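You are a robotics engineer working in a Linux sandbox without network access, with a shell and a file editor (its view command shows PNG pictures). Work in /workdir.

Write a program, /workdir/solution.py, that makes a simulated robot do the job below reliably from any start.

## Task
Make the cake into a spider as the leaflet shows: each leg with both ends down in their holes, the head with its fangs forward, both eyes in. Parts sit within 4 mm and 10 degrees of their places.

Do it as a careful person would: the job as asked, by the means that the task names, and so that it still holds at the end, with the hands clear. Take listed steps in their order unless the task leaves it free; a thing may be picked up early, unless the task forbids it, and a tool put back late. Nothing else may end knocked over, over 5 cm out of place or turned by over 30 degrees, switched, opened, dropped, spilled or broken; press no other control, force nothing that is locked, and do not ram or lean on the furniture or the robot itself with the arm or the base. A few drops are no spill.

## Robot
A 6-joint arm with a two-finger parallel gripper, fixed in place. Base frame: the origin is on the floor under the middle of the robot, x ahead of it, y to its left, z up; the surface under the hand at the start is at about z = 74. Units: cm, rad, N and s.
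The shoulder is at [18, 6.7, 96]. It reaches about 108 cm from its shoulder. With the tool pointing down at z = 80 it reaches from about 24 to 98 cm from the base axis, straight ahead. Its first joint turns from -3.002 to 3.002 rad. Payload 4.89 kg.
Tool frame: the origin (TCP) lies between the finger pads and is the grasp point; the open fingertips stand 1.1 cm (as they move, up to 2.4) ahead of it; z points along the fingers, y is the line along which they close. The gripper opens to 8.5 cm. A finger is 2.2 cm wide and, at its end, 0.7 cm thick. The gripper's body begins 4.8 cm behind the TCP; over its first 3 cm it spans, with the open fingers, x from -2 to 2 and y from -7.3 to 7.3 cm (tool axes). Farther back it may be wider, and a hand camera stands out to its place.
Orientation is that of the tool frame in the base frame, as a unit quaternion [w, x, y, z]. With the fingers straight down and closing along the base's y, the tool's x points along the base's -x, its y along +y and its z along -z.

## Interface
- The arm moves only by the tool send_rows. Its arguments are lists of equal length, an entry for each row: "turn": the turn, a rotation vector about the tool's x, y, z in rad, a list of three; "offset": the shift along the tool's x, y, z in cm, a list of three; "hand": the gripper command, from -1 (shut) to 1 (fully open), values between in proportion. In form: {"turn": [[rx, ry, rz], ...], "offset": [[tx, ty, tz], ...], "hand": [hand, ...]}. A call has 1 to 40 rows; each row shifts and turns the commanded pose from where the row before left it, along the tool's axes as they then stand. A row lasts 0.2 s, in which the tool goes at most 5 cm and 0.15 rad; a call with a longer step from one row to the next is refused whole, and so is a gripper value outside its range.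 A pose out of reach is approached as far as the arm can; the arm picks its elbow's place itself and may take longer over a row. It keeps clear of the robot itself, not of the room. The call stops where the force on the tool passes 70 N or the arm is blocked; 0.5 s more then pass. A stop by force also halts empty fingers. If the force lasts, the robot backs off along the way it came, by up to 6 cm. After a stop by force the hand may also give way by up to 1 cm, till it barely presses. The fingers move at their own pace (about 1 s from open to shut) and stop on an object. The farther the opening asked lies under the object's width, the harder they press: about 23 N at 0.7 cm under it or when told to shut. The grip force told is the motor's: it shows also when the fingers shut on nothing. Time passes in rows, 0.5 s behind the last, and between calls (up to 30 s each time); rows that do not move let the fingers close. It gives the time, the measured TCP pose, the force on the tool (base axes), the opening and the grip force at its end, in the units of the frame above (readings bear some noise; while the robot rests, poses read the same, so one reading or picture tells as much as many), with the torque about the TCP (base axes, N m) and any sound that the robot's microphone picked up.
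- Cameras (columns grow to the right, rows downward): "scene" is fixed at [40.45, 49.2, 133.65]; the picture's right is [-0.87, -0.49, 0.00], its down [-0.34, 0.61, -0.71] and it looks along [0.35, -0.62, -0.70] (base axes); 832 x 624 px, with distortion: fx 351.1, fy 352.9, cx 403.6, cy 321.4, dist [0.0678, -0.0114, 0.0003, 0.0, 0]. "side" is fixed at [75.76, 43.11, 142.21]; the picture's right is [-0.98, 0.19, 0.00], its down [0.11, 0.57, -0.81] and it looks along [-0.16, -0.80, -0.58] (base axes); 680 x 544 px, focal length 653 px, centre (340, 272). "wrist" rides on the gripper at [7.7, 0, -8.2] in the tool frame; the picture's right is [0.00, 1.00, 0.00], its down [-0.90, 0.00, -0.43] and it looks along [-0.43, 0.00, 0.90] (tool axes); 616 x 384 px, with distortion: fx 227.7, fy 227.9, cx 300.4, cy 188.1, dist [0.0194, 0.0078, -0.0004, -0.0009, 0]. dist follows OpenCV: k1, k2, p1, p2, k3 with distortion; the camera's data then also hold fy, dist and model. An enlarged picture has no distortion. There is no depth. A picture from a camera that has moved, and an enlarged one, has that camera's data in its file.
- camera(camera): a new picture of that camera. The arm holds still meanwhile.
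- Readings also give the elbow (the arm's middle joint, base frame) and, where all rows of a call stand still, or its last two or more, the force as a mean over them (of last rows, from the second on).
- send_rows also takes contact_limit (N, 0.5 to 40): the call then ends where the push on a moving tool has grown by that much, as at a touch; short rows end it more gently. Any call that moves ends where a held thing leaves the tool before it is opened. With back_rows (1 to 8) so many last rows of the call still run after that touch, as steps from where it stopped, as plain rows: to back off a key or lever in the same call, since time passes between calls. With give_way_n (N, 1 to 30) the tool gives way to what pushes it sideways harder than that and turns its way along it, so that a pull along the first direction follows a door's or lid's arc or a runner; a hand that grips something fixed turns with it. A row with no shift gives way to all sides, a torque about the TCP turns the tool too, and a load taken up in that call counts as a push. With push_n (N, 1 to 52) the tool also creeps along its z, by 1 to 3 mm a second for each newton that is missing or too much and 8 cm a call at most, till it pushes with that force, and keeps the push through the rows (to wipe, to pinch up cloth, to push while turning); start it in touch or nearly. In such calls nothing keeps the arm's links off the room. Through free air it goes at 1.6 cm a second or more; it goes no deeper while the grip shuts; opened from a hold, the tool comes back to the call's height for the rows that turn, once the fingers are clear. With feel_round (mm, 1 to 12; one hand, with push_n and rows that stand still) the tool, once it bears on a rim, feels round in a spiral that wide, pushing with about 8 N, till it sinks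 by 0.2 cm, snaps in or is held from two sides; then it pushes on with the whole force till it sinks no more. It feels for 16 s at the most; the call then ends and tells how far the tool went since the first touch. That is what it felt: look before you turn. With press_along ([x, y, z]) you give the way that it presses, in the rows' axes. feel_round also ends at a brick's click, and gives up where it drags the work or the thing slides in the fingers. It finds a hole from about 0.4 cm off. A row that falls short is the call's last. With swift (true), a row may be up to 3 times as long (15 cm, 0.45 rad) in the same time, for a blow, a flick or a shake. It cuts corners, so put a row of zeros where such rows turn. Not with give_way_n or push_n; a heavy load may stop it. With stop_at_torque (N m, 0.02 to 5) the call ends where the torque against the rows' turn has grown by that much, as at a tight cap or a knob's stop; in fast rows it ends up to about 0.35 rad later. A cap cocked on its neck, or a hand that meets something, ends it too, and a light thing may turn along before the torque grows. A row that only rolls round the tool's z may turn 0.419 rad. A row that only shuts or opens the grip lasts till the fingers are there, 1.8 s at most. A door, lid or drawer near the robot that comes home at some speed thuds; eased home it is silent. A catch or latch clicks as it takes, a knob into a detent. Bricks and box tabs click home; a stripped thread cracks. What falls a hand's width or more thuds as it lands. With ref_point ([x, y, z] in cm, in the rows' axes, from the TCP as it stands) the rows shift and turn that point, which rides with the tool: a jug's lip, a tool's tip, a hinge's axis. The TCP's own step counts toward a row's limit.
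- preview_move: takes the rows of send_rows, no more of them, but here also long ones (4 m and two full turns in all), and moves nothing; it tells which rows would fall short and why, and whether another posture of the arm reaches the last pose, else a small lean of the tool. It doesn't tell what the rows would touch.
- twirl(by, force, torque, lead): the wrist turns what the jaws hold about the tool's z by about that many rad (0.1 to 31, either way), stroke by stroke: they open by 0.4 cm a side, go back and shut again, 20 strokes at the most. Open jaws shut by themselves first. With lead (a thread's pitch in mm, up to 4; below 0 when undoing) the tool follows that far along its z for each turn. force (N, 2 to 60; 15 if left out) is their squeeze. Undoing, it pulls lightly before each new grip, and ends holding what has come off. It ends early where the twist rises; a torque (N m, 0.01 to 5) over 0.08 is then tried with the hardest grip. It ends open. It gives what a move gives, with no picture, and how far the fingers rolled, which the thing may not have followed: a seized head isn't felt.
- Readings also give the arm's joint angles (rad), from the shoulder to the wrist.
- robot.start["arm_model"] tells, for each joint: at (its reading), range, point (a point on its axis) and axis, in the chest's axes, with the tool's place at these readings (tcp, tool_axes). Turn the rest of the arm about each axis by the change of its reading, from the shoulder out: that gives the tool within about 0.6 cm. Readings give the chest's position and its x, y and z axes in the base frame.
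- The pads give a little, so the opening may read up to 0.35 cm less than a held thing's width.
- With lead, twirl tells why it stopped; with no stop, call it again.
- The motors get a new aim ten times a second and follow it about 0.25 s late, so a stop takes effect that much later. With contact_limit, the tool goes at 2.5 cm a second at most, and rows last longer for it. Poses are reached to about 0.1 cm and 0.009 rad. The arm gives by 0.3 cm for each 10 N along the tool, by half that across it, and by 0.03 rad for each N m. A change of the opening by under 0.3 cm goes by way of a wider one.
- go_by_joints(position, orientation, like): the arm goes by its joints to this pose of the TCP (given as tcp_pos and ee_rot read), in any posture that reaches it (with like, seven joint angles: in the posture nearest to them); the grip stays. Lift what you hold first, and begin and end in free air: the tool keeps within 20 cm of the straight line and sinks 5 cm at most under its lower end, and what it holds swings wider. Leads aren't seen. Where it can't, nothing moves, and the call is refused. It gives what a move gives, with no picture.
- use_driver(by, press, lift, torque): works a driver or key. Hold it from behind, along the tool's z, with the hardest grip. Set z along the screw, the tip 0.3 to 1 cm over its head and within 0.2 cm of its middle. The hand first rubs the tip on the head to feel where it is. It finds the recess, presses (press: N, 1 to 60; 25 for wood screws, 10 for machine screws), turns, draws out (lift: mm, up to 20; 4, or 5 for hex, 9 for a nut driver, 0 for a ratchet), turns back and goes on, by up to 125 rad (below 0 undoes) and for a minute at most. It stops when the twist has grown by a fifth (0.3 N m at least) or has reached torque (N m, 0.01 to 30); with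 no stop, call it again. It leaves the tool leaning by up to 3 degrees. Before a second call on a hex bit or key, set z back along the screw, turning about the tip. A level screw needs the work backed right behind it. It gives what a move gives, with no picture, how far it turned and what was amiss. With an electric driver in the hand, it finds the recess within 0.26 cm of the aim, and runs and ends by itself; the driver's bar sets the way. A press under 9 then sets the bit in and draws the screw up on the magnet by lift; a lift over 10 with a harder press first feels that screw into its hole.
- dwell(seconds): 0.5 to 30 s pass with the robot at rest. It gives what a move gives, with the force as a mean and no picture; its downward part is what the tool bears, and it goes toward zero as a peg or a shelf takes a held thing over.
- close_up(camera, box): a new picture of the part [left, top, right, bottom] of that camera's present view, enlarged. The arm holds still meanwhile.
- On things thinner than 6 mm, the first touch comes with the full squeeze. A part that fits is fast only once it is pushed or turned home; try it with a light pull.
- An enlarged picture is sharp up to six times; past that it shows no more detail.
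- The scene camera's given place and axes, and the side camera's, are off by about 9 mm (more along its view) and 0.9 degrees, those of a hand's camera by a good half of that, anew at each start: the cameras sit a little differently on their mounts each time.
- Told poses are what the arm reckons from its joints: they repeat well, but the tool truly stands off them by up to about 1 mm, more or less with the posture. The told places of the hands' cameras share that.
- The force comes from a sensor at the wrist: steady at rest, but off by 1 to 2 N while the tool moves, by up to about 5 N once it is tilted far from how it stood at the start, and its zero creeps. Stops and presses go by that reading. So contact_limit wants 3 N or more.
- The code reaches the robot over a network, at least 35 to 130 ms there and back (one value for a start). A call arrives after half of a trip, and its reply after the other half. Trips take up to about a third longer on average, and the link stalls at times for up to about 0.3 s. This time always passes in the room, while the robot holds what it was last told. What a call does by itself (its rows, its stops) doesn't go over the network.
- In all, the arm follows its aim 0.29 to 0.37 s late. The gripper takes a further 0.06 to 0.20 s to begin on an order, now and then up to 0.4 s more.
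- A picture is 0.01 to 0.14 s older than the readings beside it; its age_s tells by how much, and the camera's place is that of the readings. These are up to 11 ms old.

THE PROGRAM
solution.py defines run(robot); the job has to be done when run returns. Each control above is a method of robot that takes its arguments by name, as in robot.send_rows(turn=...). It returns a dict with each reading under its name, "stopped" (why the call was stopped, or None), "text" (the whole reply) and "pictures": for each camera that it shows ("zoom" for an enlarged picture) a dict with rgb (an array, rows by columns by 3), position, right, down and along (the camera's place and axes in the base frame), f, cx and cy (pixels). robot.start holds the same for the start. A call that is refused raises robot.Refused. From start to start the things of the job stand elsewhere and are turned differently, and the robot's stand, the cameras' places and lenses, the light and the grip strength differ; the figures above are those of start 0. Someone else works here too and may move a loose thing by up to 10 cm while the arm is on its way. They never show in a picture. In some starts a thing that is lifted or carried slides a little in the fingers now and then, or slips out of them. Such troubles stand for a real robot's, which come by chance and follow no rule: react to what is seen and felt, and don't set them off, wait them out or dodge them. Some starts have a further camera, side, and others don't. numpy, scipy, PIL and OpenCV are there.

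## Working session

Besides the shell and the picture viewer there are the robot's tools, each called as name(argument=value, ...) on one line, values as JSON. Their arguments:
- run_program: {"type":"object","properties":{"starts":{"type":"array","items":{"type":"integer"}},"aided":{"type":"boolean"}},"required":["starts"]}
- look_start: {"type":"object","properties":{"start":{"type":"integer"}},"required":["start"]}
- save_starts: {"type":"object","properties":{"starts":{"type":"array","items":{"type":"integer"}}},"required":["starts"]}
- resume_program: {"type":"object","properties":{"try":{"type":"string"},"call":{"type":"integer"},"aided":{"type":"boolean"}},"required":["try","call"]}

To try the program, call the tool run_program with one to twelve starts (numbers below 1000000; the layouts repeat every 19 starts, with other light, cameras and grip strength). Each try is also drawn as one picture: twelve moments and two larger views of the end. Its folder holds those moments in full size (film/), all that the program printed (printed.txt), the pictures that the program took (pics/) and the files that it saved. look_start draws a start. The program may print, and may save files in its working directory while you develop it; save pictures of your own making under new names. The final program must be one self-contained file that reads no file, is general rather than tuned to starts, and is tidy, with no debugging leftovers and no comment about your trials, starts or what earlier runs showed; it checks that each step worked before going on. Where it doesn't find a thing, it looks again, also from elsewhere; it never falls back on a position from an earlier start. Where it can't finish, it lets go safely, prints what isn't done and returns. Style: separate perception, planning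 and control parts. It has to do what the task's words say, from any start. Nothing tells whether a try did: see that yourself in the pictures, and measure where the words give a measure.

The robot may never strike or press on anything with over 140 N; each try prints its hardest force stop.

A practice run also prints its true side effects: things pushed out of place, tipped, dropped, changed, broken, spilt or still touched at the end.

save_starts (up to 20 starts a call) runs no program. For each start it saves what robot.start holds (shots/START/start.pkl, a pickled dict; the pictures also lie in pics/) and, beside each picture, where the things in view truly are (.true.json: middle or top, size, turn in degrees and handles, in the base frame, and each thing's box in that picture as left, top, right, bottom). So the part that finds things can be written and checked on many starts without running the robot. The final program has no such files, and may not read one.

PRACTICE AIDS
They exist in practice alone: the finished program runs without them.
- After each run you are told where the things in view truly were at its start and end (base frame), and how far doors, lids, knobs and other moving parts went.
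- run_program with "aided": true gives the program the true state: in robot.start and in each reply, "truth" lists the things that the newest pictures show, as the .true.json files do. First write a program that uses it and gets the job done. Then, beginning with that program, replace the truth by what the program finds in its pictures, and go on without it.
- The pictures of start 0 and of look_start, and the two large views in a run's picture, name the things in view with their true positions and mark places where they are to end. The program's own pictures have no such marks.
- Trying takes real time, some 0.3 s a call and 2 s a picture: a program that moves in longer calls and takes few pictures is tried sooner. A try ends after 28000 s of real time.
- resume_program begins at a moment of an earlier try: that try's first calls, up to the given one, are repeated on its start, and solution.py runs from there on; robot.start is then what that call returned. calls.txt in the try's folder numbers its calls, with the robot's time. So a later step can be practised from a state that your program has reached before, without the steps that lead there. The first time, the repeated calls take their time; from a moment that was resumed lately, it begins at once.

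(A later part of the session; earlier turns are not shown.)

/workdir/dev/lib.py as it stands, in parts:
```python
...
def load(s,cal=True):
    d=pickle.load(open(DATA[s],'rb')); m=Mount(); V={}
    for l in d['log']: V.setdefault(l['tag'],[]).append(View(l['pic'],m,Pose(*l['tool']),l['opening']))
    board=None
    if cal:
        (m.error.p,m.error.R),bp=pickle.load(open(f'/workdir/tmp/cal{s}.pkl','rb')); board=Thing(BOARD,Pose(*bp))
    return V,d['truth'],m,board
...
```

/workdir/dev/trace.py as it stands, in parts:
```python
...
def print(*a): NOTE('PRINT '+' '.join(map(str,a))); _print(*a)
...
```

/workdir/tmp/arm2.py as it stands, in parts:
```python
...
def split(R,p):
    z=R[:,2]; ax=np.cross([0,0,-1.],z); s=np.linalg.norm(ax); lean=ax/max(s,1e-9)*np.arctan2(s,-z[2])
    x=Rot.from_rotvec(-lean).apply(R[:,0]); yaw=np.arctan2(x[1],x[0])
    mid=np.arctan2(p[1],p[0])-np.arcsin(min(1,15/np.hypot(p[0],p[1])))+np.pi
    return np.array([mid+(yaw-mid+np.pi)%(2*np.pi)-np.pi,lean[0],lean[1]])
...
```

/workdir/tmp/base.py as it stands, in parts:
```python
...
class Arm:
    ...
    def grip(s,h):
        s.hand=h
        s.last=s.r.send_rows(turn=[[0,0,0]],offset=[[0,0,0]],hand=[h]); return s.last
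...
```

```bash
cd /workdir; cat src/60_control.py src/65_lookout.py src/70_job.py; cat dev/x_grip4.py dev/a_grip.py dev/trace.py
```

```text
# =============================================================================
# Control: the arm, the fingers and the hand camera
# =============================================================================

class Trouble(Exception):
    """A step did not work out."""


class Arm:
    """Moves the tool and the fingers, and keeps the latest readings."""
    WIDEST = 8.52
    REST = [np.zeros(6)] * 2

    def __init__(self, robot):
        self.robot = robot
        self.kinematics = Kinematics(robot.start)
        self.asked = self.WIDEST
        self.load = np.zeros((0, 3))    # the ends of a held part, in the tool frame
        self.read(robot.start)

    def read(self, reply):
        w, x, y, z = reply["ee_rot"]
        self.tool = Pose(reply["tcp_pos"], Rotation.from_quat([x, y, z, w]).as_matrix())
        self.opening, self.squeeze = reply["opening"], reply["finger_force"]
        self.stopped = reply["stopped"]

    @property
    def feels_part(self):
        return self.squeeze > 1.2

    def send(self, steps, **options):
        """Sends rows of six numbers; False if the robot stopped before their end."""
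        hand = float(np.clip(2 * self.asked / self.WIDEST - 1, -1, 1))
        for first in range(0, len(steps), 40):
            rows = np.array(steps[first:first + 40], float)
            self.read(self.robot.send_rows(offset=rows[:, :3].tolist(), turn=rows[:, 3:].tolist(),
                                           hand=[hand] * len(rows), **options))
            if self.stopped:
                return False
        return True

    def rows(self, start, goal, stride):
        """Rows that ease in and out along the straight line."""
        fine = [start, *self.kinematics.between(start, goal, np.arange(1, 9) / 8)]
        steps = np.array([a.step_to(b) for a, b in zip(fine, fine[1:])])
        count = int(12 * max(norm(steps[:, :3]).max() / stride, norm(steps[:, 3:]).max() / 0.14)) + 1
        shares = np.arange(1, count + 1) / count
        poses = [start, *self.kinematics.between(start, goal, shares ** 2 * (3 - 2 * shares))]
        return [a.step_to(b) for a, b in zip(poses, poses[1:])]

    def move(self, *goals, stride=4.5):
        """Goes through the poses, in free air, and comes to rest."""
        steps = [step for start, goal in zip((self.tool, *goals), goals)
                 for step in self.rows(start, goal, stride)]
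        if not self.send(steps + self.REST):
            raise Trouble(f"the arm was stopped ({self.stopped})")
        if norm(self.tool.p - goals[-1].p) > 2:
            raise Trouble("the arm fell short")

    def travel(self, goal):
        """Goes to the pose over everything on the table."""
        self.move(*route(self.kinematics, self.tool, goal, self.load))

    def creep(self, goal, stride, limit):
        """Goes slowly toward the pose till it pushes with `limit`; gives the distance left."""
        step = self.tool.step_to(goal)
        count = int(max(norm(step[:3]) / stride, norm(step[3:]) / 0.04)) + 1
        poses = [self.tool.nudged(step * index / count) for index in range(count + 1)]
        self.send([a.step_to(b) for a, b in zip(poses, poses[1:])] + self.REST, contact_limit=limit)
        return norm(self.tool.p - goal.p)

    def set_opening(self, opening):
        if abs(opening - self.asked) > 0.01:
            self.asked = opening
            self.send(self.REST)


class HandCamera:
    """Takes enlarged pictures with the camera on the gripper."""

    def __init__(self, robot, arm):
        self.robot, self.arm = robot, arm
        self.mount = Mount()
        self.first = View(robot.start["pictures"]["wrist"], self.mount, arm.tool, arm.opening)
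        self.place = arm.tool.inverse() @ self.first.told

    def look(self, target, radius):
        """A view of what lies within `radius` of the target."""
        lens = self.first
        seen = (self.arm.tool @ self.place).inverse() @ target
        depth = max(seen[2], 1.0)
        share = np.clip(2 * radius * lens.focal[1] / depth / lens.size[1] * norm(seen) / depth, 1 / 6, 1)
        middle = seen[:2] / depth * lens.focal + lens.centre
        corner = np.clip(middle - share * lens.size / 2, 0, (1 - share) * lens.size)
        frame = [int(edge) for edge in (*corner, *(corner + share * lens.size))]
        picture = self.robot.close_up(camera="wrist", box=frame)["pictures"]["zoom"]
        return View(picture, self.mount, self.arm.tool, self.arm.opening)


# =============================================================================
# Control: looking about
# =============================================================================

class Lookout:
    """Takes the hand camera to where it can see, and keeps the scene up to date."""
    # Heading from the board's forward, slant, distance and lean of the views of the board.
    BOARD_VIEWS = ((1.57, 0.35, 24, 0), (2.36, 0.17, 23, 0), (0.52, 0.79, 27, 0.44),
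                   (-1.57, 0.35, 24, 0), (-0.79, 0.79, 27, 0.44))
    # Forward and left of the cake: where the camera looks down from to see the whole table.
    STATIONS = ((12, -38), (12, -20), (8, 0), (12, 20), (12, 42), (-6, 42), (-4, 24))

    def __init__(self, robot, arm):
        self.robot, self.arm = robot, arm
        self.camera = HandCamera(robot, arm)
        self.scene = None
        self.surveys = 0
        self.false_leads = []

    def go_to_see(self, target, heading, slant, distance, lean=0.0):
        tool = viewpoint(self.camera.place, target, heading, slant, distance, lean)
        if self.scene is not None:
            tool = clear_of_leaflet(self.scene, tool)
        tool = self.arm.kinematics.within_reach(raised(tool, self.arm.load))
        if tool is not None:
            self.arm.travel(tool)

    def find_board(self, rough):
        """The board, looked for from above round this pose and from the sides of it."""
        for shift in (0, 15, -15, 30, -30):
            middle = rough @ (shift * Y)
            self.go_to_see(middle, rough.heading, 0.17, 33)
            view = self.camera.look(middle - 4 * Z, 26)
            board = Thing(BOARD, spot_board(view, middle)[0])
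            if fit(board, [view], level(2, 0.1), (1.5, 0.8, 0.5, 0.3)) > 0.4:
                return board, view
        raise Trouble("the cake is not to be seen")

    def see_board(self, board, stances):
        views = []
        for heading, slant, distance, lean in stances:
            self.go_to_see(board.pose.p, board.pose.heading + heading, slant, distance, lean)
            views.append(self.camera.look(board.pose.p - 4 * Z, 12))
        return views

    def begin(self):
        """Finds the board, and by it how the hand camera truly sits."""
        fixed = [View(picture, Mount()) for name, picture in self.robot.start["pictures"].items() if name != "wrist"]
        ahead = self.arm.tool.p + 20 * X
        guesses = sorted((spot_board(view, ahead) for view in (self.camera.first, *fixed)), key=lambda pair: -pair[1])
        for rough, _ in guesses:
            board, view = self.find_board(rough)
            views = [view, *self.see_board(board, self.BOARD_VIEWS)]
            if fit(board, views, [1, 1, 0.1, 0.001, 0.001, 0.1], (1, 0.5, 0.3, 0.2, 0.15),
                   mount_spread=[0.5, 0.5, 1, 0.01, 0.01, 0.01]) > 0.7:
                self.scene = Scene(board)
                return self.scene
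            self.camera.mount.error = Pose()
        raise Trouble("the cake is not clearly seen")

    def refind_board(self):
        """Finds the board anew, with all that is on it."""
        board, view = self.find_board(self.scene.board.pose)
        board.pose.p[2] = self.scene.board.pose.p[2]
        self.scene.move_board(board.pose)
        views = [view, *self.see_board(board, self.BOARD_VIEWS[::3])]
        fit(board, views, level(0.5, 0.03), (0.6, 0.3, 0.2, 0.15), self.scene.solids(self.scene.board))
        self.scene.move_board(board.pose)

    def survey(self):
        """Looks over the whole table for the loose parts, each time from other places."""
        station, views, targets = self.scene.station, [], []
        aside = 5 * bearing(2.4 * self.surveys) * (self.surveys > 0)
        self.surveys += 1
        for forward, left in self.STATIONS:
            spot = station @ (np.array([forward, left, BOARD.height]) + aside)
            self.go_to_see(spot, station.heading, 0.0, 31)
            view = self.camera.look(spot - station.R @ (12, 0, 4), 21)
            ray = view.ray(view.size / 2)
            views.append(view)
            targets.append(view.pose.p + ray * (TABLE_HEIGHT + 4 - view.pose.p[2]) / ray[2])
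        self.scene.take_stock(views, targets, self.false_leads)

    def inspect(self, part):
        """Measures a loose part from three sides."""
        shape, centre, views = part.shape, part.pose.p, []
        radius = 11 if isinstance(shape, LegShape) else 7
        for heading in (0, 1.9, -1.9):
            self.go_to_see(centre, self.scene.station.heading + heading, 0.38, 27)
            views.append(self.camera.look(centre, radius))
        near = [point for point, _ in sightings(shape, views, [centre] * 3)
                if norm(point - centre) < radius and self.scene.may_hold_part(point)]
        blockers = self.scene.solids(part, self.scene.stand)
        found = [recognise(shape, point, views, blockers) for point in near[:3] or [centre]]
        seen, quality = max(found, key=lambda pair: pair[1] - 0.03 * norm(pair[0].pose.p - centre))
        if quality < 0.65:
            self.false_leads.append(centre)
            raise Trouble(f"no {shape.name} where it was seen")
        part.pose = seen.pose
        self.scene.set_straight(part)

    def confirm(self, part):
        """A last look at a part from the hand's way in."""
        seen = Thing(part.shape, part.pose)
        view = self.camera.look(*frame_round(part))
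        blockers = self.scene.solids(part, self.scene.stand)
        if fit(seen, [view], [0.3, 0.3, 0.03, 0.01, 0.01, 0.03], (0.5, 0.3, 0.2, 0.12), blockers) < 0.55:
            raise Trouble(f"the {part.shape.name} is no longer where it was")
        part.pose = seen.pose

    def review(self):
        """Checks all fitted parts from three sides; those that sit badly count as open again."""
        scene = self.scene
        views = self.see_board(scene.board, ((1.3, 0.5, 24, 0), (0, 0.6, 24, 0), (-1.3, 0.5, 24, 0)))
        board = Thing(BOARD, scene.board.pose)
        if fit(board, views, level(0.3, 0.02), (0.5, 0.3, 0.2, 0.15), scene.solids(scene.board)) < 0.5:
            self.refind_board()
            raise Trouble("the cake has been moved")
        scene.move_board(board.pose)
        for seat in scene.seats:
            part = scene.fitted.get(seat.label)
            if part is not None:
                quality = fit(part, views, [0.3] * 3 + [0.1] * 3, (0.5, 0.3, 0.2, 0.15), scene.solids(part))
                if quality < 0.5 or not scene.sits(seat, part):
                    scene.unfit(seat)


# =============================================================================
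# Control: taking a part and setting it in
# =============================================================================

class Fitter:
    """Handles one part at a time."""
    HIGH = 5.0      # over its place, where a part is first held and the holes are in view
    LOW = 0.6       # between a peg and its hole at the last look
    TOUCH = 3.0     # the push at which a move near the cake ends

    def __init__(self, arm, lookout):
        self.arm, self.lookout, self.scene = arm, lookout, lookout.scene
        self.part = None
        self.held = None    # the part's pose in the tool frame

    def pick(self, part, hold):
        arm = self.arm
        arm.set_opening(hold.width + 2 * GAP)
        arm.travel(backed_off(part.pose @ hold.tool, STAND_OFF))
        self.lookout.confirm(part)
        goal = part.pose @ hold.tool
        if arm.creep(backed_off(goal, 2.0), 0.5, 4) > 0.4 or arm.creep(goal, 0.3, 4) > 0.3:
            raise Trouble(f"something is in the way to the {part.shape.name}")
        arm.set_opening(hold.width + 0.4)
        arm.set_opening(hold.width - SQUASH)
        if not arm.feels_part:
            raise Trouble(f"the fingers missed the {part.shape.name}")
        self.scene.loose.remove(part)
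        self.part = part
        held = arm.tool.inverse() @ part.pose
        self.note_hold(held.shifted(-held.p[1] * Y))
        across = held.R[1]
        part.squash = np.eye(3) - (1 - (arm.opening - 0.05) / hold.width) * np.outer(across, across)
        arm.move(arm.tool.shifted(2.5 * Z), stride=0.6)

    def note_hold(self, held):
        self.held = held
        self.arm.load = held @ self.part.shape.tips

    def tool_for(self, place, height):
        return place.shifted(height * Z) @ self.held.inverse()

    def watch_part(self, view):
        """Measures how the part sits in the fingers."""
        part = self.part
        if not self.arm.feels_part:
            raise Trouble(f"the {part.shape.name} slipped out of the fingers")
        part.pose = self.arm.tool @ self.held
        if fit_in_hand(part, view, self.arm.tool, self.scene.solids()) < 0.5:
            raise Trouble(f"the {part.shape.name} is not seen in the fingers")
        self.note_hold(self.arm.tool.inverse() @ part.pose)

    def watch_place(self, view, seat, carrier):
        """Measures the holes' place against the part; False if they are not where they were."""
        blockers = self.scene.solids(self.scene.carrier(seat)) + self.part.solids
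        heading = 0.004 if carrier.shape is BOARD else 0.03
        return fit(carrier, [view], level(0.15, heading), (0.3, 0.2, 0.15, 0.1), blockers) > 0.45

    def hover(self, seat, spin):
        """Brings the part over its holes; gives its place as the hand camera sees it."""
        for _ in range(3):
            carrier = Thing(self.scene.carrier(seat).shape, self.scene.carrier(seat).pose)
            self.arm.travel(self.tool_for(carrier.pose @ seat.pose @ spin, self.HIGH))
            view = self.look(seat)
            self.watch_part(view)
            if self.watch_place(view, seat, carrier):
                return carrier
            self.lookout.refind_board()
        raise Trouble(f"the place of the {seat.label} is not seen")

    def look(self, seat):
        self.part.pose = self.arm.tool @ self.held
        return self.lookout.camera.look(*frame_round(self.part, self.scene.place(seat)))

    def set_in(self, seat, spin):
        """Lowers the held part into its holes."""
        arm, shape = self.arm, seat.shape
        carrier = self.hover(seat, spin)
        over = shape.peg - spin.p[2]
        for attempt in range(7):
            place = carrier.pose @ seat.pose @ spin
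            arm.creep(self.tool_for(place, over + self.LOW), 0.5, 4)
            view = self.look(seat)
            self.watch_part(view)
            self.watch_place(view, seat, carrier)
            aside = 0.15 * bearing(2.4 * attempt) * (attempt > 1)
            place = (carrier.pose @ seat.pose @ spin).shifted(aside)
            arm.creep(self.tool_for(place, over + 0.25), 0.2, 4)
            goal = self.tool_for(place, -0.08)
            if arm.creep(goal, 0.2, self.TOUCH) > 0.3:
                arm.creep(goal, 0.1, self.TOUCH)
            self.watch_part(self.look(seat))
            distance, angle = misfit(shape, self.part.pose, place)
            if distance < 0.35 and angle < 0.12:
                return
            arm.move(arm.tool.shifted((over + self.LOW) * Z), stride=0.6)
        raise Trouble(f"the {seat.label} does not go in")

    def let_go(self):
        """Opens the fingers and draws the hand back."""
        arm = self.arm
        if self.part is not None:
            arm.set_opening(2 * (self.part.shape.radius + GAP))
            self.part.squash = np.eye(3)
        self.part, arm.load = None, arm.load[:0]
        arm.move(backed_off(arm.tool, 2.0), backed_off(arm.tool, STAND_OFF), stride=2.0)

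    def transfer(self, part, seat, plan):
        self.pick(part, plan.hold)
        self.set_in(seat, plan.spin)
        self.let_go()
        part.pose = self.scene.place(seat) @ Pose(R=plan.spin.R)
        self.scene.fitted[seat.label] = part


# =============================================================================
# The job
# =============================================================================

class Job:
    TRIES = 5       # for each part

    def __init__(self, robot):
        self.arm = Arm(robot)
        self.lookout = Lookout(robot, self.arm)
        self.scene = self.lookout.begin()
        self.fitter = Fitter(self.arm, self.lookout)
        self.failures = {seat.label: 0 for seat in self.scene.seats}

    def next_seat(self):
        """The first open seat of the leaflet that is still worth a try."""
        for seat in self.scene.open_seats():
            if self.failures[seat.label] < self.TRIES and seat.carrier in ("board", *self.scene.fitted):
                return seat
        return None

    def fill(self, seat):
        scene = self.scene
        parts = [part for part in scene.loose if part.shape is seat.shape]
        parts.sort(key=lambda part: (part.pose.tilt < 0.8, norm(part.pose.p - scene.place(seat).p)))
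        for part in parts:
            if not (isinstance(part.shape, LegShape) and scene.stands(part)):
                self.lookout.inspect(part)
            plan = plan_transfer(self.arm.kinematics, scene, part, scene.place(seat))
            if plan is not None:
                return self.fitter.transfer(part, seat, plan)
        raise Trouble(f"no {seat.shape.name} to take")

    def work(self):
        stock_known = False
        while (seat := self.next_seat()) is not None:
            try:
                if not stock_known:
                    self.lookout.survey()
                self.fill(seat)
                stock_known = True
                if not self.scene.open_seats(seat.shape):
                    count = len(self.scene.fitted)
                    self.lookout.review()
                    if len(self.scene.fitted) < count:
                        raise Trouble("a part does not sit in its place")
            except Trouble as trouble:
                print(f"{seat.label}: {trouble}")
                self.failures[seat.label] += 1
                stock_known = False
                self.fitter.let_go()


def run(robot):
    job = Job(robot)
    job.work()
    undone = [seat.label for seat in job.scene.open_seats()]
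    print("Not done: " + ", ".join(undone) if undone else "The spider is complete.")

def run(robot):
    import pickle,random
    arm=Arm(robot); lk=Lookout(robot,arm); sc=lk.begin(); lk.survey(); T=[0]; out=[]; rnd=random.Random(int(arm.tool.p[0]*1000))
    def rows(hands,turns=None):
        n=len(hands); r=robot.send_rows(offset=[[0,0,0]]*n,turn=[[0,0,t] for t in turns or [0]*n],hand=[2*h/8.52-1 for h in hands]); t0=T[0]; T[0]=r['t']; arm.read(r); arm.asked=hands[-1]
        return (r['opening'],r['finger_force'],round(r['t']-t0,1),r['stopped'][15:17] if r['stopped'] else '')
    LEG=[(.32,1,0),(.36,1,0),(.40,1,0),(.36,2,0),(.36,1,1),(.40,2,1),(.36,.65,0),(.36,3,0)]
    P={HEAD:[(.38,1,0),(.5,1,0),(.6,1,0),(.7,1,0)],EYE:[(.34,1,0),(.38,1,0),(.42,1,0)]}
    parts=sorted(sc.loose,key=lambda p:(p.shape is not HEAD,p.shape is EYE,p.pose.p[0]))
    for i,part in enumerate(parts):
        try:
            leg=isinstance(part.shape,LegShape)
            if not leg:
                lk.inspect(part)
                if part.pose.tilt>.1: continue
            hold=plan_transfer(arm.kinematics,sc,part,Pose.upright(sc.board.pose.p+8*Z,sc.board.pose.heading)).hold; W=hold.width
            arm.set_opening(W+1); arm.travel(backed_off(part.pose@hold.tool,6)); lk.confirm(part); g=part.pose@hold.tool
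            arm.creep(backed_off(g,2),.5,4); arm.creep(g,.3,4); protos=P.get(part.shape,LEG); seq=[]
            for k in range(3 if leg else 4): seq+=rnd.sample(protos,len(protos))
            if part.shape is HEAD: seq.sort()
            bad=0
            for u,f,m in seq:
                rows([W+f]); a=rows([W-u]*4,[.03,-.03,.03,-.03]) if m else rows([W-u]); b=rows([W-u]*2)
                out.append((i,part.shape.name,u,f,m,a,b))
                if b[1]<(1.5 if leg else .8) or (leg and b[0]<1.38): break
            rows([W+1]); arm.move(backed_off(g,6))
        except (Trouble,AttributeError) as t: pass
    pickle.dump(out,open('grip.pkl','wb'))
import pickle,collections,glob,sys,numpy as np
S=collections.defaultdict(list)
for f in sorted(glob.glob(f'runs/{sys.argv[1]}_start*/grip.pkl')):
    o=pickle.load(open(f,'rb')); base=np.median([r[6][2] for r in o])-.2
    for r in o: S[(r[1].split()[-1],)+r[2:5]].append((round(r[5][2]-base,1),r[5],r[6],f.split('start')[1].split('/')[0],r[0]))
for k,L in sorted(S.items()):
    ev=[l for l in L if l[1][3] or l[2][3] or abs(l[1][0]-l[2][0])>.06 or abs(l[1][1]-l[2][1])>2]
    print(k,'n',len(L),'long',sum(l[0]>=(.7 if not k[3] else 1.3) for l in L),'F %.2f+-%.2f'%(np.median([l[2][1] for l in L]),np.std([l[2][1] for l in L])),'op',np.median([l[2][0] for l in L]),'low',sum(l[2][1]<1.5 for l in L),'ev',len(ev),*[f"[s{l[3]} {l[1][0]}/{l[1][1]}/{l[0]}{'!'*bool(l[1][3])} {l[2][0]}/{l[2][1]}{'!'*bool(l[2][3])}]" for l in ev[:7]])

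# ---- dev tracing
import pickle, time, sys
LOG=dict(views=[],fits=[],sends=[]); TR={'truth':[],'t':0}
_look=HandCamera.look
def look(self,target,radius):
    rb=self.robot
    class R:
        def close_up(s,**k):
            r=rb.close_up(**k); TR['truth']=r.get('truth',[]); TR['pic']={k:v for k,v in r['pictures']['zoom'].items() if k!='rgb'}; return r
    self.robot=R()
    try: v=_look(self,target,radius)
    finally: self.robot=rb
    v.index=len(LOG['views']); v.truth=TR['truth']
    LOG['views'].append(dict(pic=TR['pic'],tool=(self.arm.tool.p,self.arm.tool.R),opening=self.arm.opening,truth=TR['truth'],call=len(LOG['sends'])+len(LOG['views'])+1,who=sys._getframe(1).f_code.co_name))
    return v
HandCamera.look=look
_fit=fit
def fit(thing,views,spread,reaches,blockers=(),mount_spread=None):
    p0=thing.pose; q=_fit(thing,views,spread,reaches,blockers,mount_spread); who=sys._getframe(1).f_code.co_name
    if who not in('recognise',):
        m=views[0].mount.error
        LOG['fits'].append(dict(who=who,shape=thing.shape.name,views=[getattr(v,'index',-1) for v in views],prior=(p0.p,p0.R),pose=(thing.pose.p,thing.pose.R),squash=thing.squash,q=q,spread=spread,reaches=reaches,mount=(m.p,m.R),blockers=[(b.pose.p,b.pose.R,b.half,b.radius,b.fillet) for b in blockers]))
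        d=p0.step_to(thing.pose)
        NOTE(f"  fit {who} {thing.shape.name} v{getattr(views[0],'index',-1)} q={q:.2f} d={np.round(d[:3],2)} r={np.round(np.degrees(d[3:]),1)}")
    return q
LINES=[]
def NOTE(s): LINES.append(s)
_send=Arm.send
def send(self,steps,**o):
    rb=self.robot
    class R:
        def send_rows(s,**k):
            r=rb.send_rows(**k); TR['t']=r['t']; TR['f']=r['ft_force']; LOG['sends'].append(dict(t=r['t'],tcp=r['tcp_pos'],f=r['ft_force'],stopped=r['stopped'],opening=r['opening'],squeeze=r['finger_force'],text=r['text'] if 'sound' in r['text'] or 'heard' in r['text'] else ''))
            if r['stopped']: NOTE(f"  STOP call {len(LOG['sends'])+len(LOG['views'])} {r['stopped'][:90]} f={r['ft_force']} sq={r['finger_force']}")
            if r.get('sound'): NOTE(f"  SOUND {r['sound']}")
            return r
    self.robot=R()
    try: return _send(self,steps,**o)
    finally: self.robot=rb
Arm.send=send
def wrap(cls,name,fmt):
    f=getattr(cls,name)
    def g(self,*a,**k):
        r=f(self,*a,**k); NOTE(fmt(self,r,*a,**k)); return r
    setattr(cls,name,g)
wrap(Arm,'creep',lambda s,r,goal,*a:f"  creep{a} left={np.round(s.tool.p-goal.p,2)} rot={np.degrees(norm(s.tool.step_to(goal)[3:])):.1f} f={TR['f']} sq={s.squeeze}")
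wrap(Arm,'set_opening',lambda s,r,o:f"  opening {o:.2f} -> {s.opening} sq={s.squeeze} f={TR.get('f')}")
wrap(Lookout,'survey',lambda s,r:"survey: "+'; '.join(f"{p.shape.name} {np.round(p.pose.p,1)} t{np.degrees(p.pose.tilt):.0f}" for p in s.scene.loose)+f" stand={s.scene.stand is not None}")
wrap(Lookout,'inspect',lambda s,r,p:f"inspect: {p.shape.name} {np.round(p.pose.p,2)} t{np.degrees(p.pose.tilt):.0f}")
_tr=Fitter.transfer
def transfer(self,part,seat,plan):
    NOTE(f"== {seat.label} t={TR['t']} call={len(LOG['sends'])+len(LOG['views'])} from {np.round(part.pose.p,1)} lean={np.degrees(angle_between(plan.hold.tool.R[:,2],-Z)):.0f} clear={plan.clearance:.2f} drop={plan.spin.p[2]}")
    return _tr(self,part,seat,plan)
Fitter.transfer=transfer
_print=print
def print(*a): NOTE('PRINT '+' '.join(map(str,a))); _print(*a)
_run=run
def run(robot):
    np.set_printoptions(suppress=True,linewidth=200)
    try: _run(robot)
    finally:
        NOTE(f"end t={TR['t']} cpu={time.process_time():.0f}")
        open('trace.txt','w').write('\n'.join(LINES)+'\n'); pickle.dump(LOG,open('log.pkl','wb'))
```

```bash
cd /workdir; ls runs; cat > dev/a_grip2.py <<'E'
import pickle,glob,sys
for f in sorted(glob.glob(f'runs/{sys.argv[1]}_start*/grip.pkl')):
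    o=pickle.load(open(f,'rb')); print(f,len(o))
    last=None; s=''
    for r in o:
        if r[0]!=last: s+='\n  '+r[1].split()[-1][0]+': '; last=r[0]
        a,b=r[5],r[6]
        ev=a[3] or b[3] or abs(a[0]-b[0])>.06 or abs(a[1]-b[1])>2
        s+= f"{b[1]:.0f}" if not ev else f"[{r[2]},{r[3]},{r[4]}:{a[0]}/{a[1]}/{a[2]}{'!'*bool(a[3])} {b[0]}/{b[1]}]"
    print(s[:1100])
E
python dev/a_grip2.py 013 | head -c 7000
```

```text
002_start0
003_start0
004_start3
005_start3
006_start2
007_start0
008_start10
008_start11
008_start13
008_start14
008_start16
008_start17
008_start18
008_start3
008_start4
008_start5
008_start7
008_start9
009_start1
009_start2
010_start2
011_start1
011_start2
011_start6
011_start8
012_start2
013_start1
013_start10
013_start13
013_start14
013_start2
013_start5
013_start6
013_start9
runs/013_start1/grip.pkl 127

  h: 1[0.38,1,0:4.35/0.0/2.3! 4.6/1.1]1[0.38,1,0:4.75/6.1/2.0! 4.6/0.6]
  l: 433[0.32,1,0:1.05/0.1/2.5 1.32/0.0]
  l: 33[0.4,1,0:1.45/4.3/2.0! 1.45/3.4]3433333334334[0.36,3,0:1.27/0.0/2.9! 1.27/0.0]
  l: 3[0.4,2,1:1.25/0.1/3.1! 1.25/0.1]
  l: 223443433[0.4,1,0:2.6/0.0/1.9 1.4/3.3]2222[0.36,1,0:1.27/0.0/2.4! 1.27/0.0]
  l: 3233333324[0.32,1,0:1.6/8.0/2.6! 1.45/2.6]3333333433323
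  l: 333333332333334223333323
  l: 322[0.4,1,0:1.4/4.4/2.3! 1.4/3.1]23333[0.36,1,1:1.25/0.1/2.1! 1.25/0.0]
  l: 3334333333322423333[0.32,1,0:1.27/0.0/2.1! 1.27/0.0]
  e: [0.34,1,0:1.55/0.2/2.1! 1.55/0.2]
  e: 32233[0.34,1,0:1.6/0.0/2.0! 1.6/0.6]
runs/013_start10/grip.pkl 145

  h: 2221222233233423
  l: 333242223222322233223322
  l: [0.36,3,0:1.96/0.1/2.2 1.4/1.8][0.36,1,1:1.36/1.0/2.0! 1.36/1.3]
  l: 333223322[0.36,2,0:1.36/14.7/2.1 1.48/2.2]34223222221
  l: 3223332233223[0.4,2,1:1.4/3.6/2.0 1.27/0.3]
  l: 332[0.36,1,0:1.48/2.4/1.0 1.56/0.1]
  l: 333333333222223222333224
  l: 34322[0.36,1,1:1.48/3.0/2.5! 1.48/2.5]222[0.36,1,1:1.32/0.0/2.2 1.44/1.9]1
  l: 333223[0.36,3,0:1.36/0.8/1.9 1.27/0.0]
  e: 322222324[0.34,1,0:1.68/1.5/1.3 1.6/0.1]
  e: 222233332322
runs/013_start13/grip.pkl 100

  h: 2[0.38,1,0:4.42/0.0/2.3! 4.61/0.2]
  l: 5332324334[0.36,2,0:1.34/0.8/1.9 1.41/3.8]2[0.36,1,0:1.28/15.9/1.4 1.25/0.1]
  l: 4244433333[0.36,0.65,0:1.28/0.0/1.8! 1.28/0.0]
  l: 3334[0.36,0.65,0:2.59/0.1/1.9 1.41/2.1]3[0.36,1,1:1.31/0.0/2.5! 1.31/0.0]
  l: 44342333323222331
  l: 33343[0.32,1,0:1.34/0.0/2.1! 1.34/0.0]
  l: [0.32,1,0:1.34/14.5/1.0 1.31/0.1]
  l: 2233333[0.36,1,0:1.34/11.3/1.9 1.31/1.0]
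  l: 34334344444[0.36,1,1:1.44/5.6/2.4! 1.41/2.8]22231
  e: 234234334423
  e: 4323[0.34,1,0:2.24/0.0/2.0! 1.57/1.0]1
runs/013_start14/grip.pkl 101

  h: 232[0.38,1,0:4.75/0.2/2.4 4.6/0.9]22213[0.6,1,0:4.4/1.1/2.2! 4.4/1.4][0.6,1,0:4.35/1.5/2.2! 4.35/1.7]2[0.7,1,0:4.33/3.1/2.4! 4.2/3.8]212
  l: 3333444[0.36,2,0:1.27/0.1/2.4! 1.27/0.0]
  l: 444[0.36,1,0:1.05/25.9/1.4 1.25/0.1]
  l: 343333344544423333444443
  l: 434423435[0.36,0.65,0:1.35/1.2/2.1! 1.35/0.4]
  l: 33334332233334335
  l: [0.32,1,0:1.32/0.0/2.3! 1.32/0.1]
  l: 34
  l: 44443334[0.32,1,0:1.25/0.0/1.8 1.55/0.2]
  e: 23343233[0.34,1,0:2.25/1.3/2.2! 1.6/0.0]
  e: [0.34,1,0:1.55/0.0/2.2! 1.55/0.2]
runs/013_start2/grip.pkl 98

  l: 233423343343[0.4,2,1:1.44/4.2/2.3! 1.4/2.8]3[0.36,1,1:1.36/0.4/2.2! 1.36/0.6]
  l: 233[0.4,2,1:1.4/2.9/2.6! 1.4/2.0]223
  l: 3
  l: 3[0.4,2,1:1.44/1.5/2.6! 1.25/0.0]
  l: 344434333[0.4,1,0:1.53/0.0/2.1 1.4/3.3][0.36,0.65,0:1.32/0.0/2.4! 1.32/0.1]
  l: 332[0.4,1,0:1.44/3.7/2.4! 1.4/2.9]333333332233333333[0.32,1,0:1.4/0.3/2.0! 1.4/0.9]
  l: 334[0.4,2,1:1.12/24.7/2.3 1.27/0.7]
  l: 3333[0.4,2,1:1.44/3.1/2.4! 1.44/2.9]34333333[0.4,1,0:1.44/3.3/2.2! 1.44/2.2]33333323[0.4,2,1:1.04/28.3/2.4 1.27/0.2]
  e: 2[0.42,1,0:1.6/1.9/2.2! 1.55/2.7]22232[0.34,1,0:1.6/2.2/2.1! 1.6/1.9]2[0.34,1,0:1.55/0.0/2.0! 1.55/0.2]
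  e: 3[0.34,1,0:1.64/2.8/2.1 1.55/0.0]
runs/013_start5/grip.pkl 31

  h: 2223444453432[0.7,1,0:4.35/1.6/2.3! 4.35/1.3]2[0.7,1,0:4.32/1.4/2.2! 4.32/2.1]
  l: 5[0.36,0.65,0:1.36/0.1/2.6! 1.36/0.1]
  l: 4[0.36,0.65,0:1.39/11.3/1.2 1.33/0.1]
  l: [0.36,0.65,0:1.33/0.0/2.1! 1.33/0.0]
  l: 4[0.32,1,0:2.65/1.2/2.2! 1.39/0.2]
  l: 3[0.4,1,0:1.36/12.3/1.1 1.33/0.0]
  l: [0.4,2,1:1.12/16.6/1.6 1.29/0.1]
  l: 3[0.36,3,0:1.36/0.3/2.5! 1.36/0.5]
  l: [0.4,1,0:1.29/0.6/2.0! 1.29/0.7]
  e: [0.34,1,0:1.56/16.8/1.1 1.56/0.1]
  e: [0.42,1,0:1.43/16.7/1.1 1.5/0.1]
runs/013_start6/grip.pkl 112

  h: 2[0.38,1,0:4.75/5.2/2.2! 4.6/1.2]2[0.38,1,0:5.66/0.0/1.9 4.71/3.3]22[0.5,1,0:4.1/15.4/2.1 4.67/4.6]222[0.6,1,0:4.41/3.0/1.8 4.52/2.9][0.6,1,0:4.48/2.1/1.4 4.6/4.9]3222
  l: 3334333333[0.4,1,0:1.41/9.1/1.1 1.44/3.4]2[0.36,2,0:1.33/0.0/2.8! 1.33/0.1]
  l: 323334332234342233[0.36,3,0:1.37/0.2/1.9 1.48/3.3]34232
  l: 34333333232434332334[0.36,1,0:1.44/4.1/1.1 1.48/4.6]32[0.36,2,0:1.48/3.0/1.3 1.41/2.8]
  l: 333224333[0.36,0.65,0:1.48/2.8/1.1 1.37/0.0]
  l: [0.36,1,1:1.29/0.0/2.2! 1.29/0.1]
  l: [0.32,1,0:1.33/15.5/1.3 1.44/2.3]2
  l: 334223[0.36,2,0:1.48/2.8/1.3 1.29/0.4]
  l: 24[0.32,1,0:1.48/2.4/1.0 1.33/0.2]
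  e: 33[0.42,1,0:1.6/0.0/2.0 1.48/0.0]
  e: 23[0.42,1,0:1.48/20.1/1.8 1.52/1.8]111111
runs/013_start9/grip.pkl 44

  h: 2[0.38,1,0:4.32/19.4/1.1 4.68/2.4]1[0.38,1,0:4.61/1.4/2.0! 4.61/1.2][0.5,1,0:4.54/0.7/2.0! 4.54/1.4]121[0.6,1,0:4.43/2.5/2.7! 4.39/1.5]232[0.7,1,0:4.36/2.4/2.1! 4.32/2.6]2[0.7,1,0:4.32/1.4/2.1! 4.32/1.4]2
  l: [0.4,2,1:1.33/0.9/2.2! 1.33/0.8]
  l: 4[0.36,1,1:1.37/0.1/2.2! 1.37/0.0]
  l: [0.36,1,1:1.3/0.0/2.3! 1.3/0.0]
  l: 443323[0.4,1,0:1.37/1.0/2.2! 1.37/0.9]
  l: 443[0.32,1,0:1.37/0.1/2.2! 1.37/0.0]
  l: 34[0.32,1,0:1.4/0.0/2.2! 1.4/0.0]
  l: 433[0.4,2,1:1.08/18.0/1.5 1.3/0.1]
  l: [0.4,1,0:1.33/0.7/2.1! 1.33/0.8]
  e: [0.42,1,0:1.19/21.4/1.3 1.44/0.0]
  e: 22[0.42,1,0:1.55/2.4/2.0! 1.51/1.1]1
```

```bash
cd /workdir; cat dev/x_grip3.py; cat dev/x_grip2.py | head -40; ls runs/011*; python - <<'E'
import pickle
s=pickle.load(open('shots/1/start.pkl','rb')) 
print(s.keys()); print(s['text'][:1500])
E
```

```text
def run(robot):
    import pickle,time
    arm=Arm(robot); lk=Lookout(robot,arm); sc=lk.begin(); lk.survey(); out=[]
    def rows(hands,off=0.0):
        n=len(hands); r=robot.send_rows(offset=[[0,0,off]]*n,turn=[[0,0,0]]*n,hand=[2*h/8.52-1 for h in hands]); arm.read(r); arm.asked=hands[-1]; return r
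    legs=[p for p in sc.loose if isinstance(p.shape,LegShape)]; legs.sort(key=lambda p:p.pose.p[0])
    for part,(w0,w) in zip(legs,((5.2,1.48),(5.2,1.3),(1.72,1.3),(1.72,1.3),(1.8,1.44),(2.66,1.48))):
        hold=holds(part.shape)[0]; arm.set_opening(2.66); arm.travel(backed_off(part.pose@hold.tool,6)); lk.confirm(part); g=part.pose@hold.tool
        arm.creep(backed_off(g,2),.5,4); arm.creep(g,.3,4)
        for k in range(4):
            rows([2.66]); t0=rows([w0])['t']; rs=[rows([w],(-1)**k*.06)]
            for i in range(6): rs.append(robot.camera(camera='wrist'))
            rs+=[rows([w]),rows([w])]
            out.append(f'{w0}->{w}: '+' '.join(f"{r.get('t',0)-t0:.2f}:{r.get('opening')}/{r.get('finger_force')}{'!' if r['stopped'] else ''}" for r in rs))
        rows([2.66]); arm.move(backed_off(g,6))
    open('grip.txt','w').write('\n'.join(out))

def run(robot):
    import pickle
    arm=Arm(robot); lk=Lookout(robot,arm); sc=lk.begin(); lk.survey(); T=[0]; out=dict(air=[],parts=[])
    def rows(hands,off=0.0):
        n=len(hands); r=robot.send_rows(offset=[[0,0,off]]*n,turn=[[0,0,0]]*n,hand=[2*h/8.52-1 for h in hands]); t0=T[0]; T[0]=r['t']; arm.read(r); arm.asked=hands[-1]
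        return (r['opening'],r['finger_force'],round(r['t']-t0,1),r['stopped'][15:17] if r['stopped'] else '')
    out['preview']=str(robot.preview_move(offset=[[0,0,0]],turn=[[0,0,0]],hand=[0]))[:600]
    for k in range(12):
        for d in (.35,.5,.7,1.0):
            a=rows([3+d]*2); s=(-1)**k*.06
            out['air'].append((d,a,rows([3.0],s),rows([3.0],-s),rows([3.0])))
    legs=[p for p in sc.loose if isinstance(p.shape,LegShape)]; legs.sort(key=lambda p:p.pose.p[0])
    for part,under in zip(legs,(.12,.18,.22,.26,.30,.34,.40,.46)):
        try:
            hold=holds(part.shape)[0]; arm.set_opening(2.66); arm.travel(backed_off(part.pose@hold.tool,6)); lk.confirm(part); g=part.pose@hold.tool
            arm.creep(backed_off(g,2),.5,4); arm.creep(g,.3,4); w=1.66-under
            for k in range(10):
                out['parts'].append((under,rows([w]),rows([w]*10),rows([w]*10),rows([2.66])))
            arm.move(backed_off(g,6))
        except Trouble as t: out['parts'].append((under,str(t)))
    pickle.dump(out,open('grip.pkl','wb'))
runs/011_start1:
calls.txt
film
film.png
grip.pkl
pics
printed.txt
solution.py

runs/011_start2:
calls.txt
film
film.png
grip.pkl
pics
printed.txt
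solution.py

runs/011_start6:
calls.txt
film
film.png
grip.pkl
pics
printed.txt
solution.py

runs/011_start8:
calls.txt
film
film.png
grip.pkl
pics
printed.txt
solution.py
dict_keys(['stopped', 'text', 't', 'tcp_pos', 'ee_rot', 'ft_force', 'torque', 'opening', 'finger_force', 'joint angles', 'elbow', 'chest position', 'chest axes', 'pictures', 'arm_model'])
t: 0.0
tcp_pos: [39.86, -20.33, 104.5]
ee_rot: [-0.001, 0.003, 1.0, -0.001]
ft_force: [0.0, 0.0, 0.0]
torque: [0.0, 0.0, 0.0]
opening: 8.53
finger_force: 0.0
joint angles: [-0.885, -0.265, 0.0, 2.049, 1.785, 1.573, -0.881]
elbow: [-0.5, 9.08, 137.0]
chest position: [0.0, -0.0, 95.99]
chest axes: [[1.0, 0.0004, 0.0], [-0.0004, 1.0, 0.0], [0.0, 0.0, 1.0]]
```

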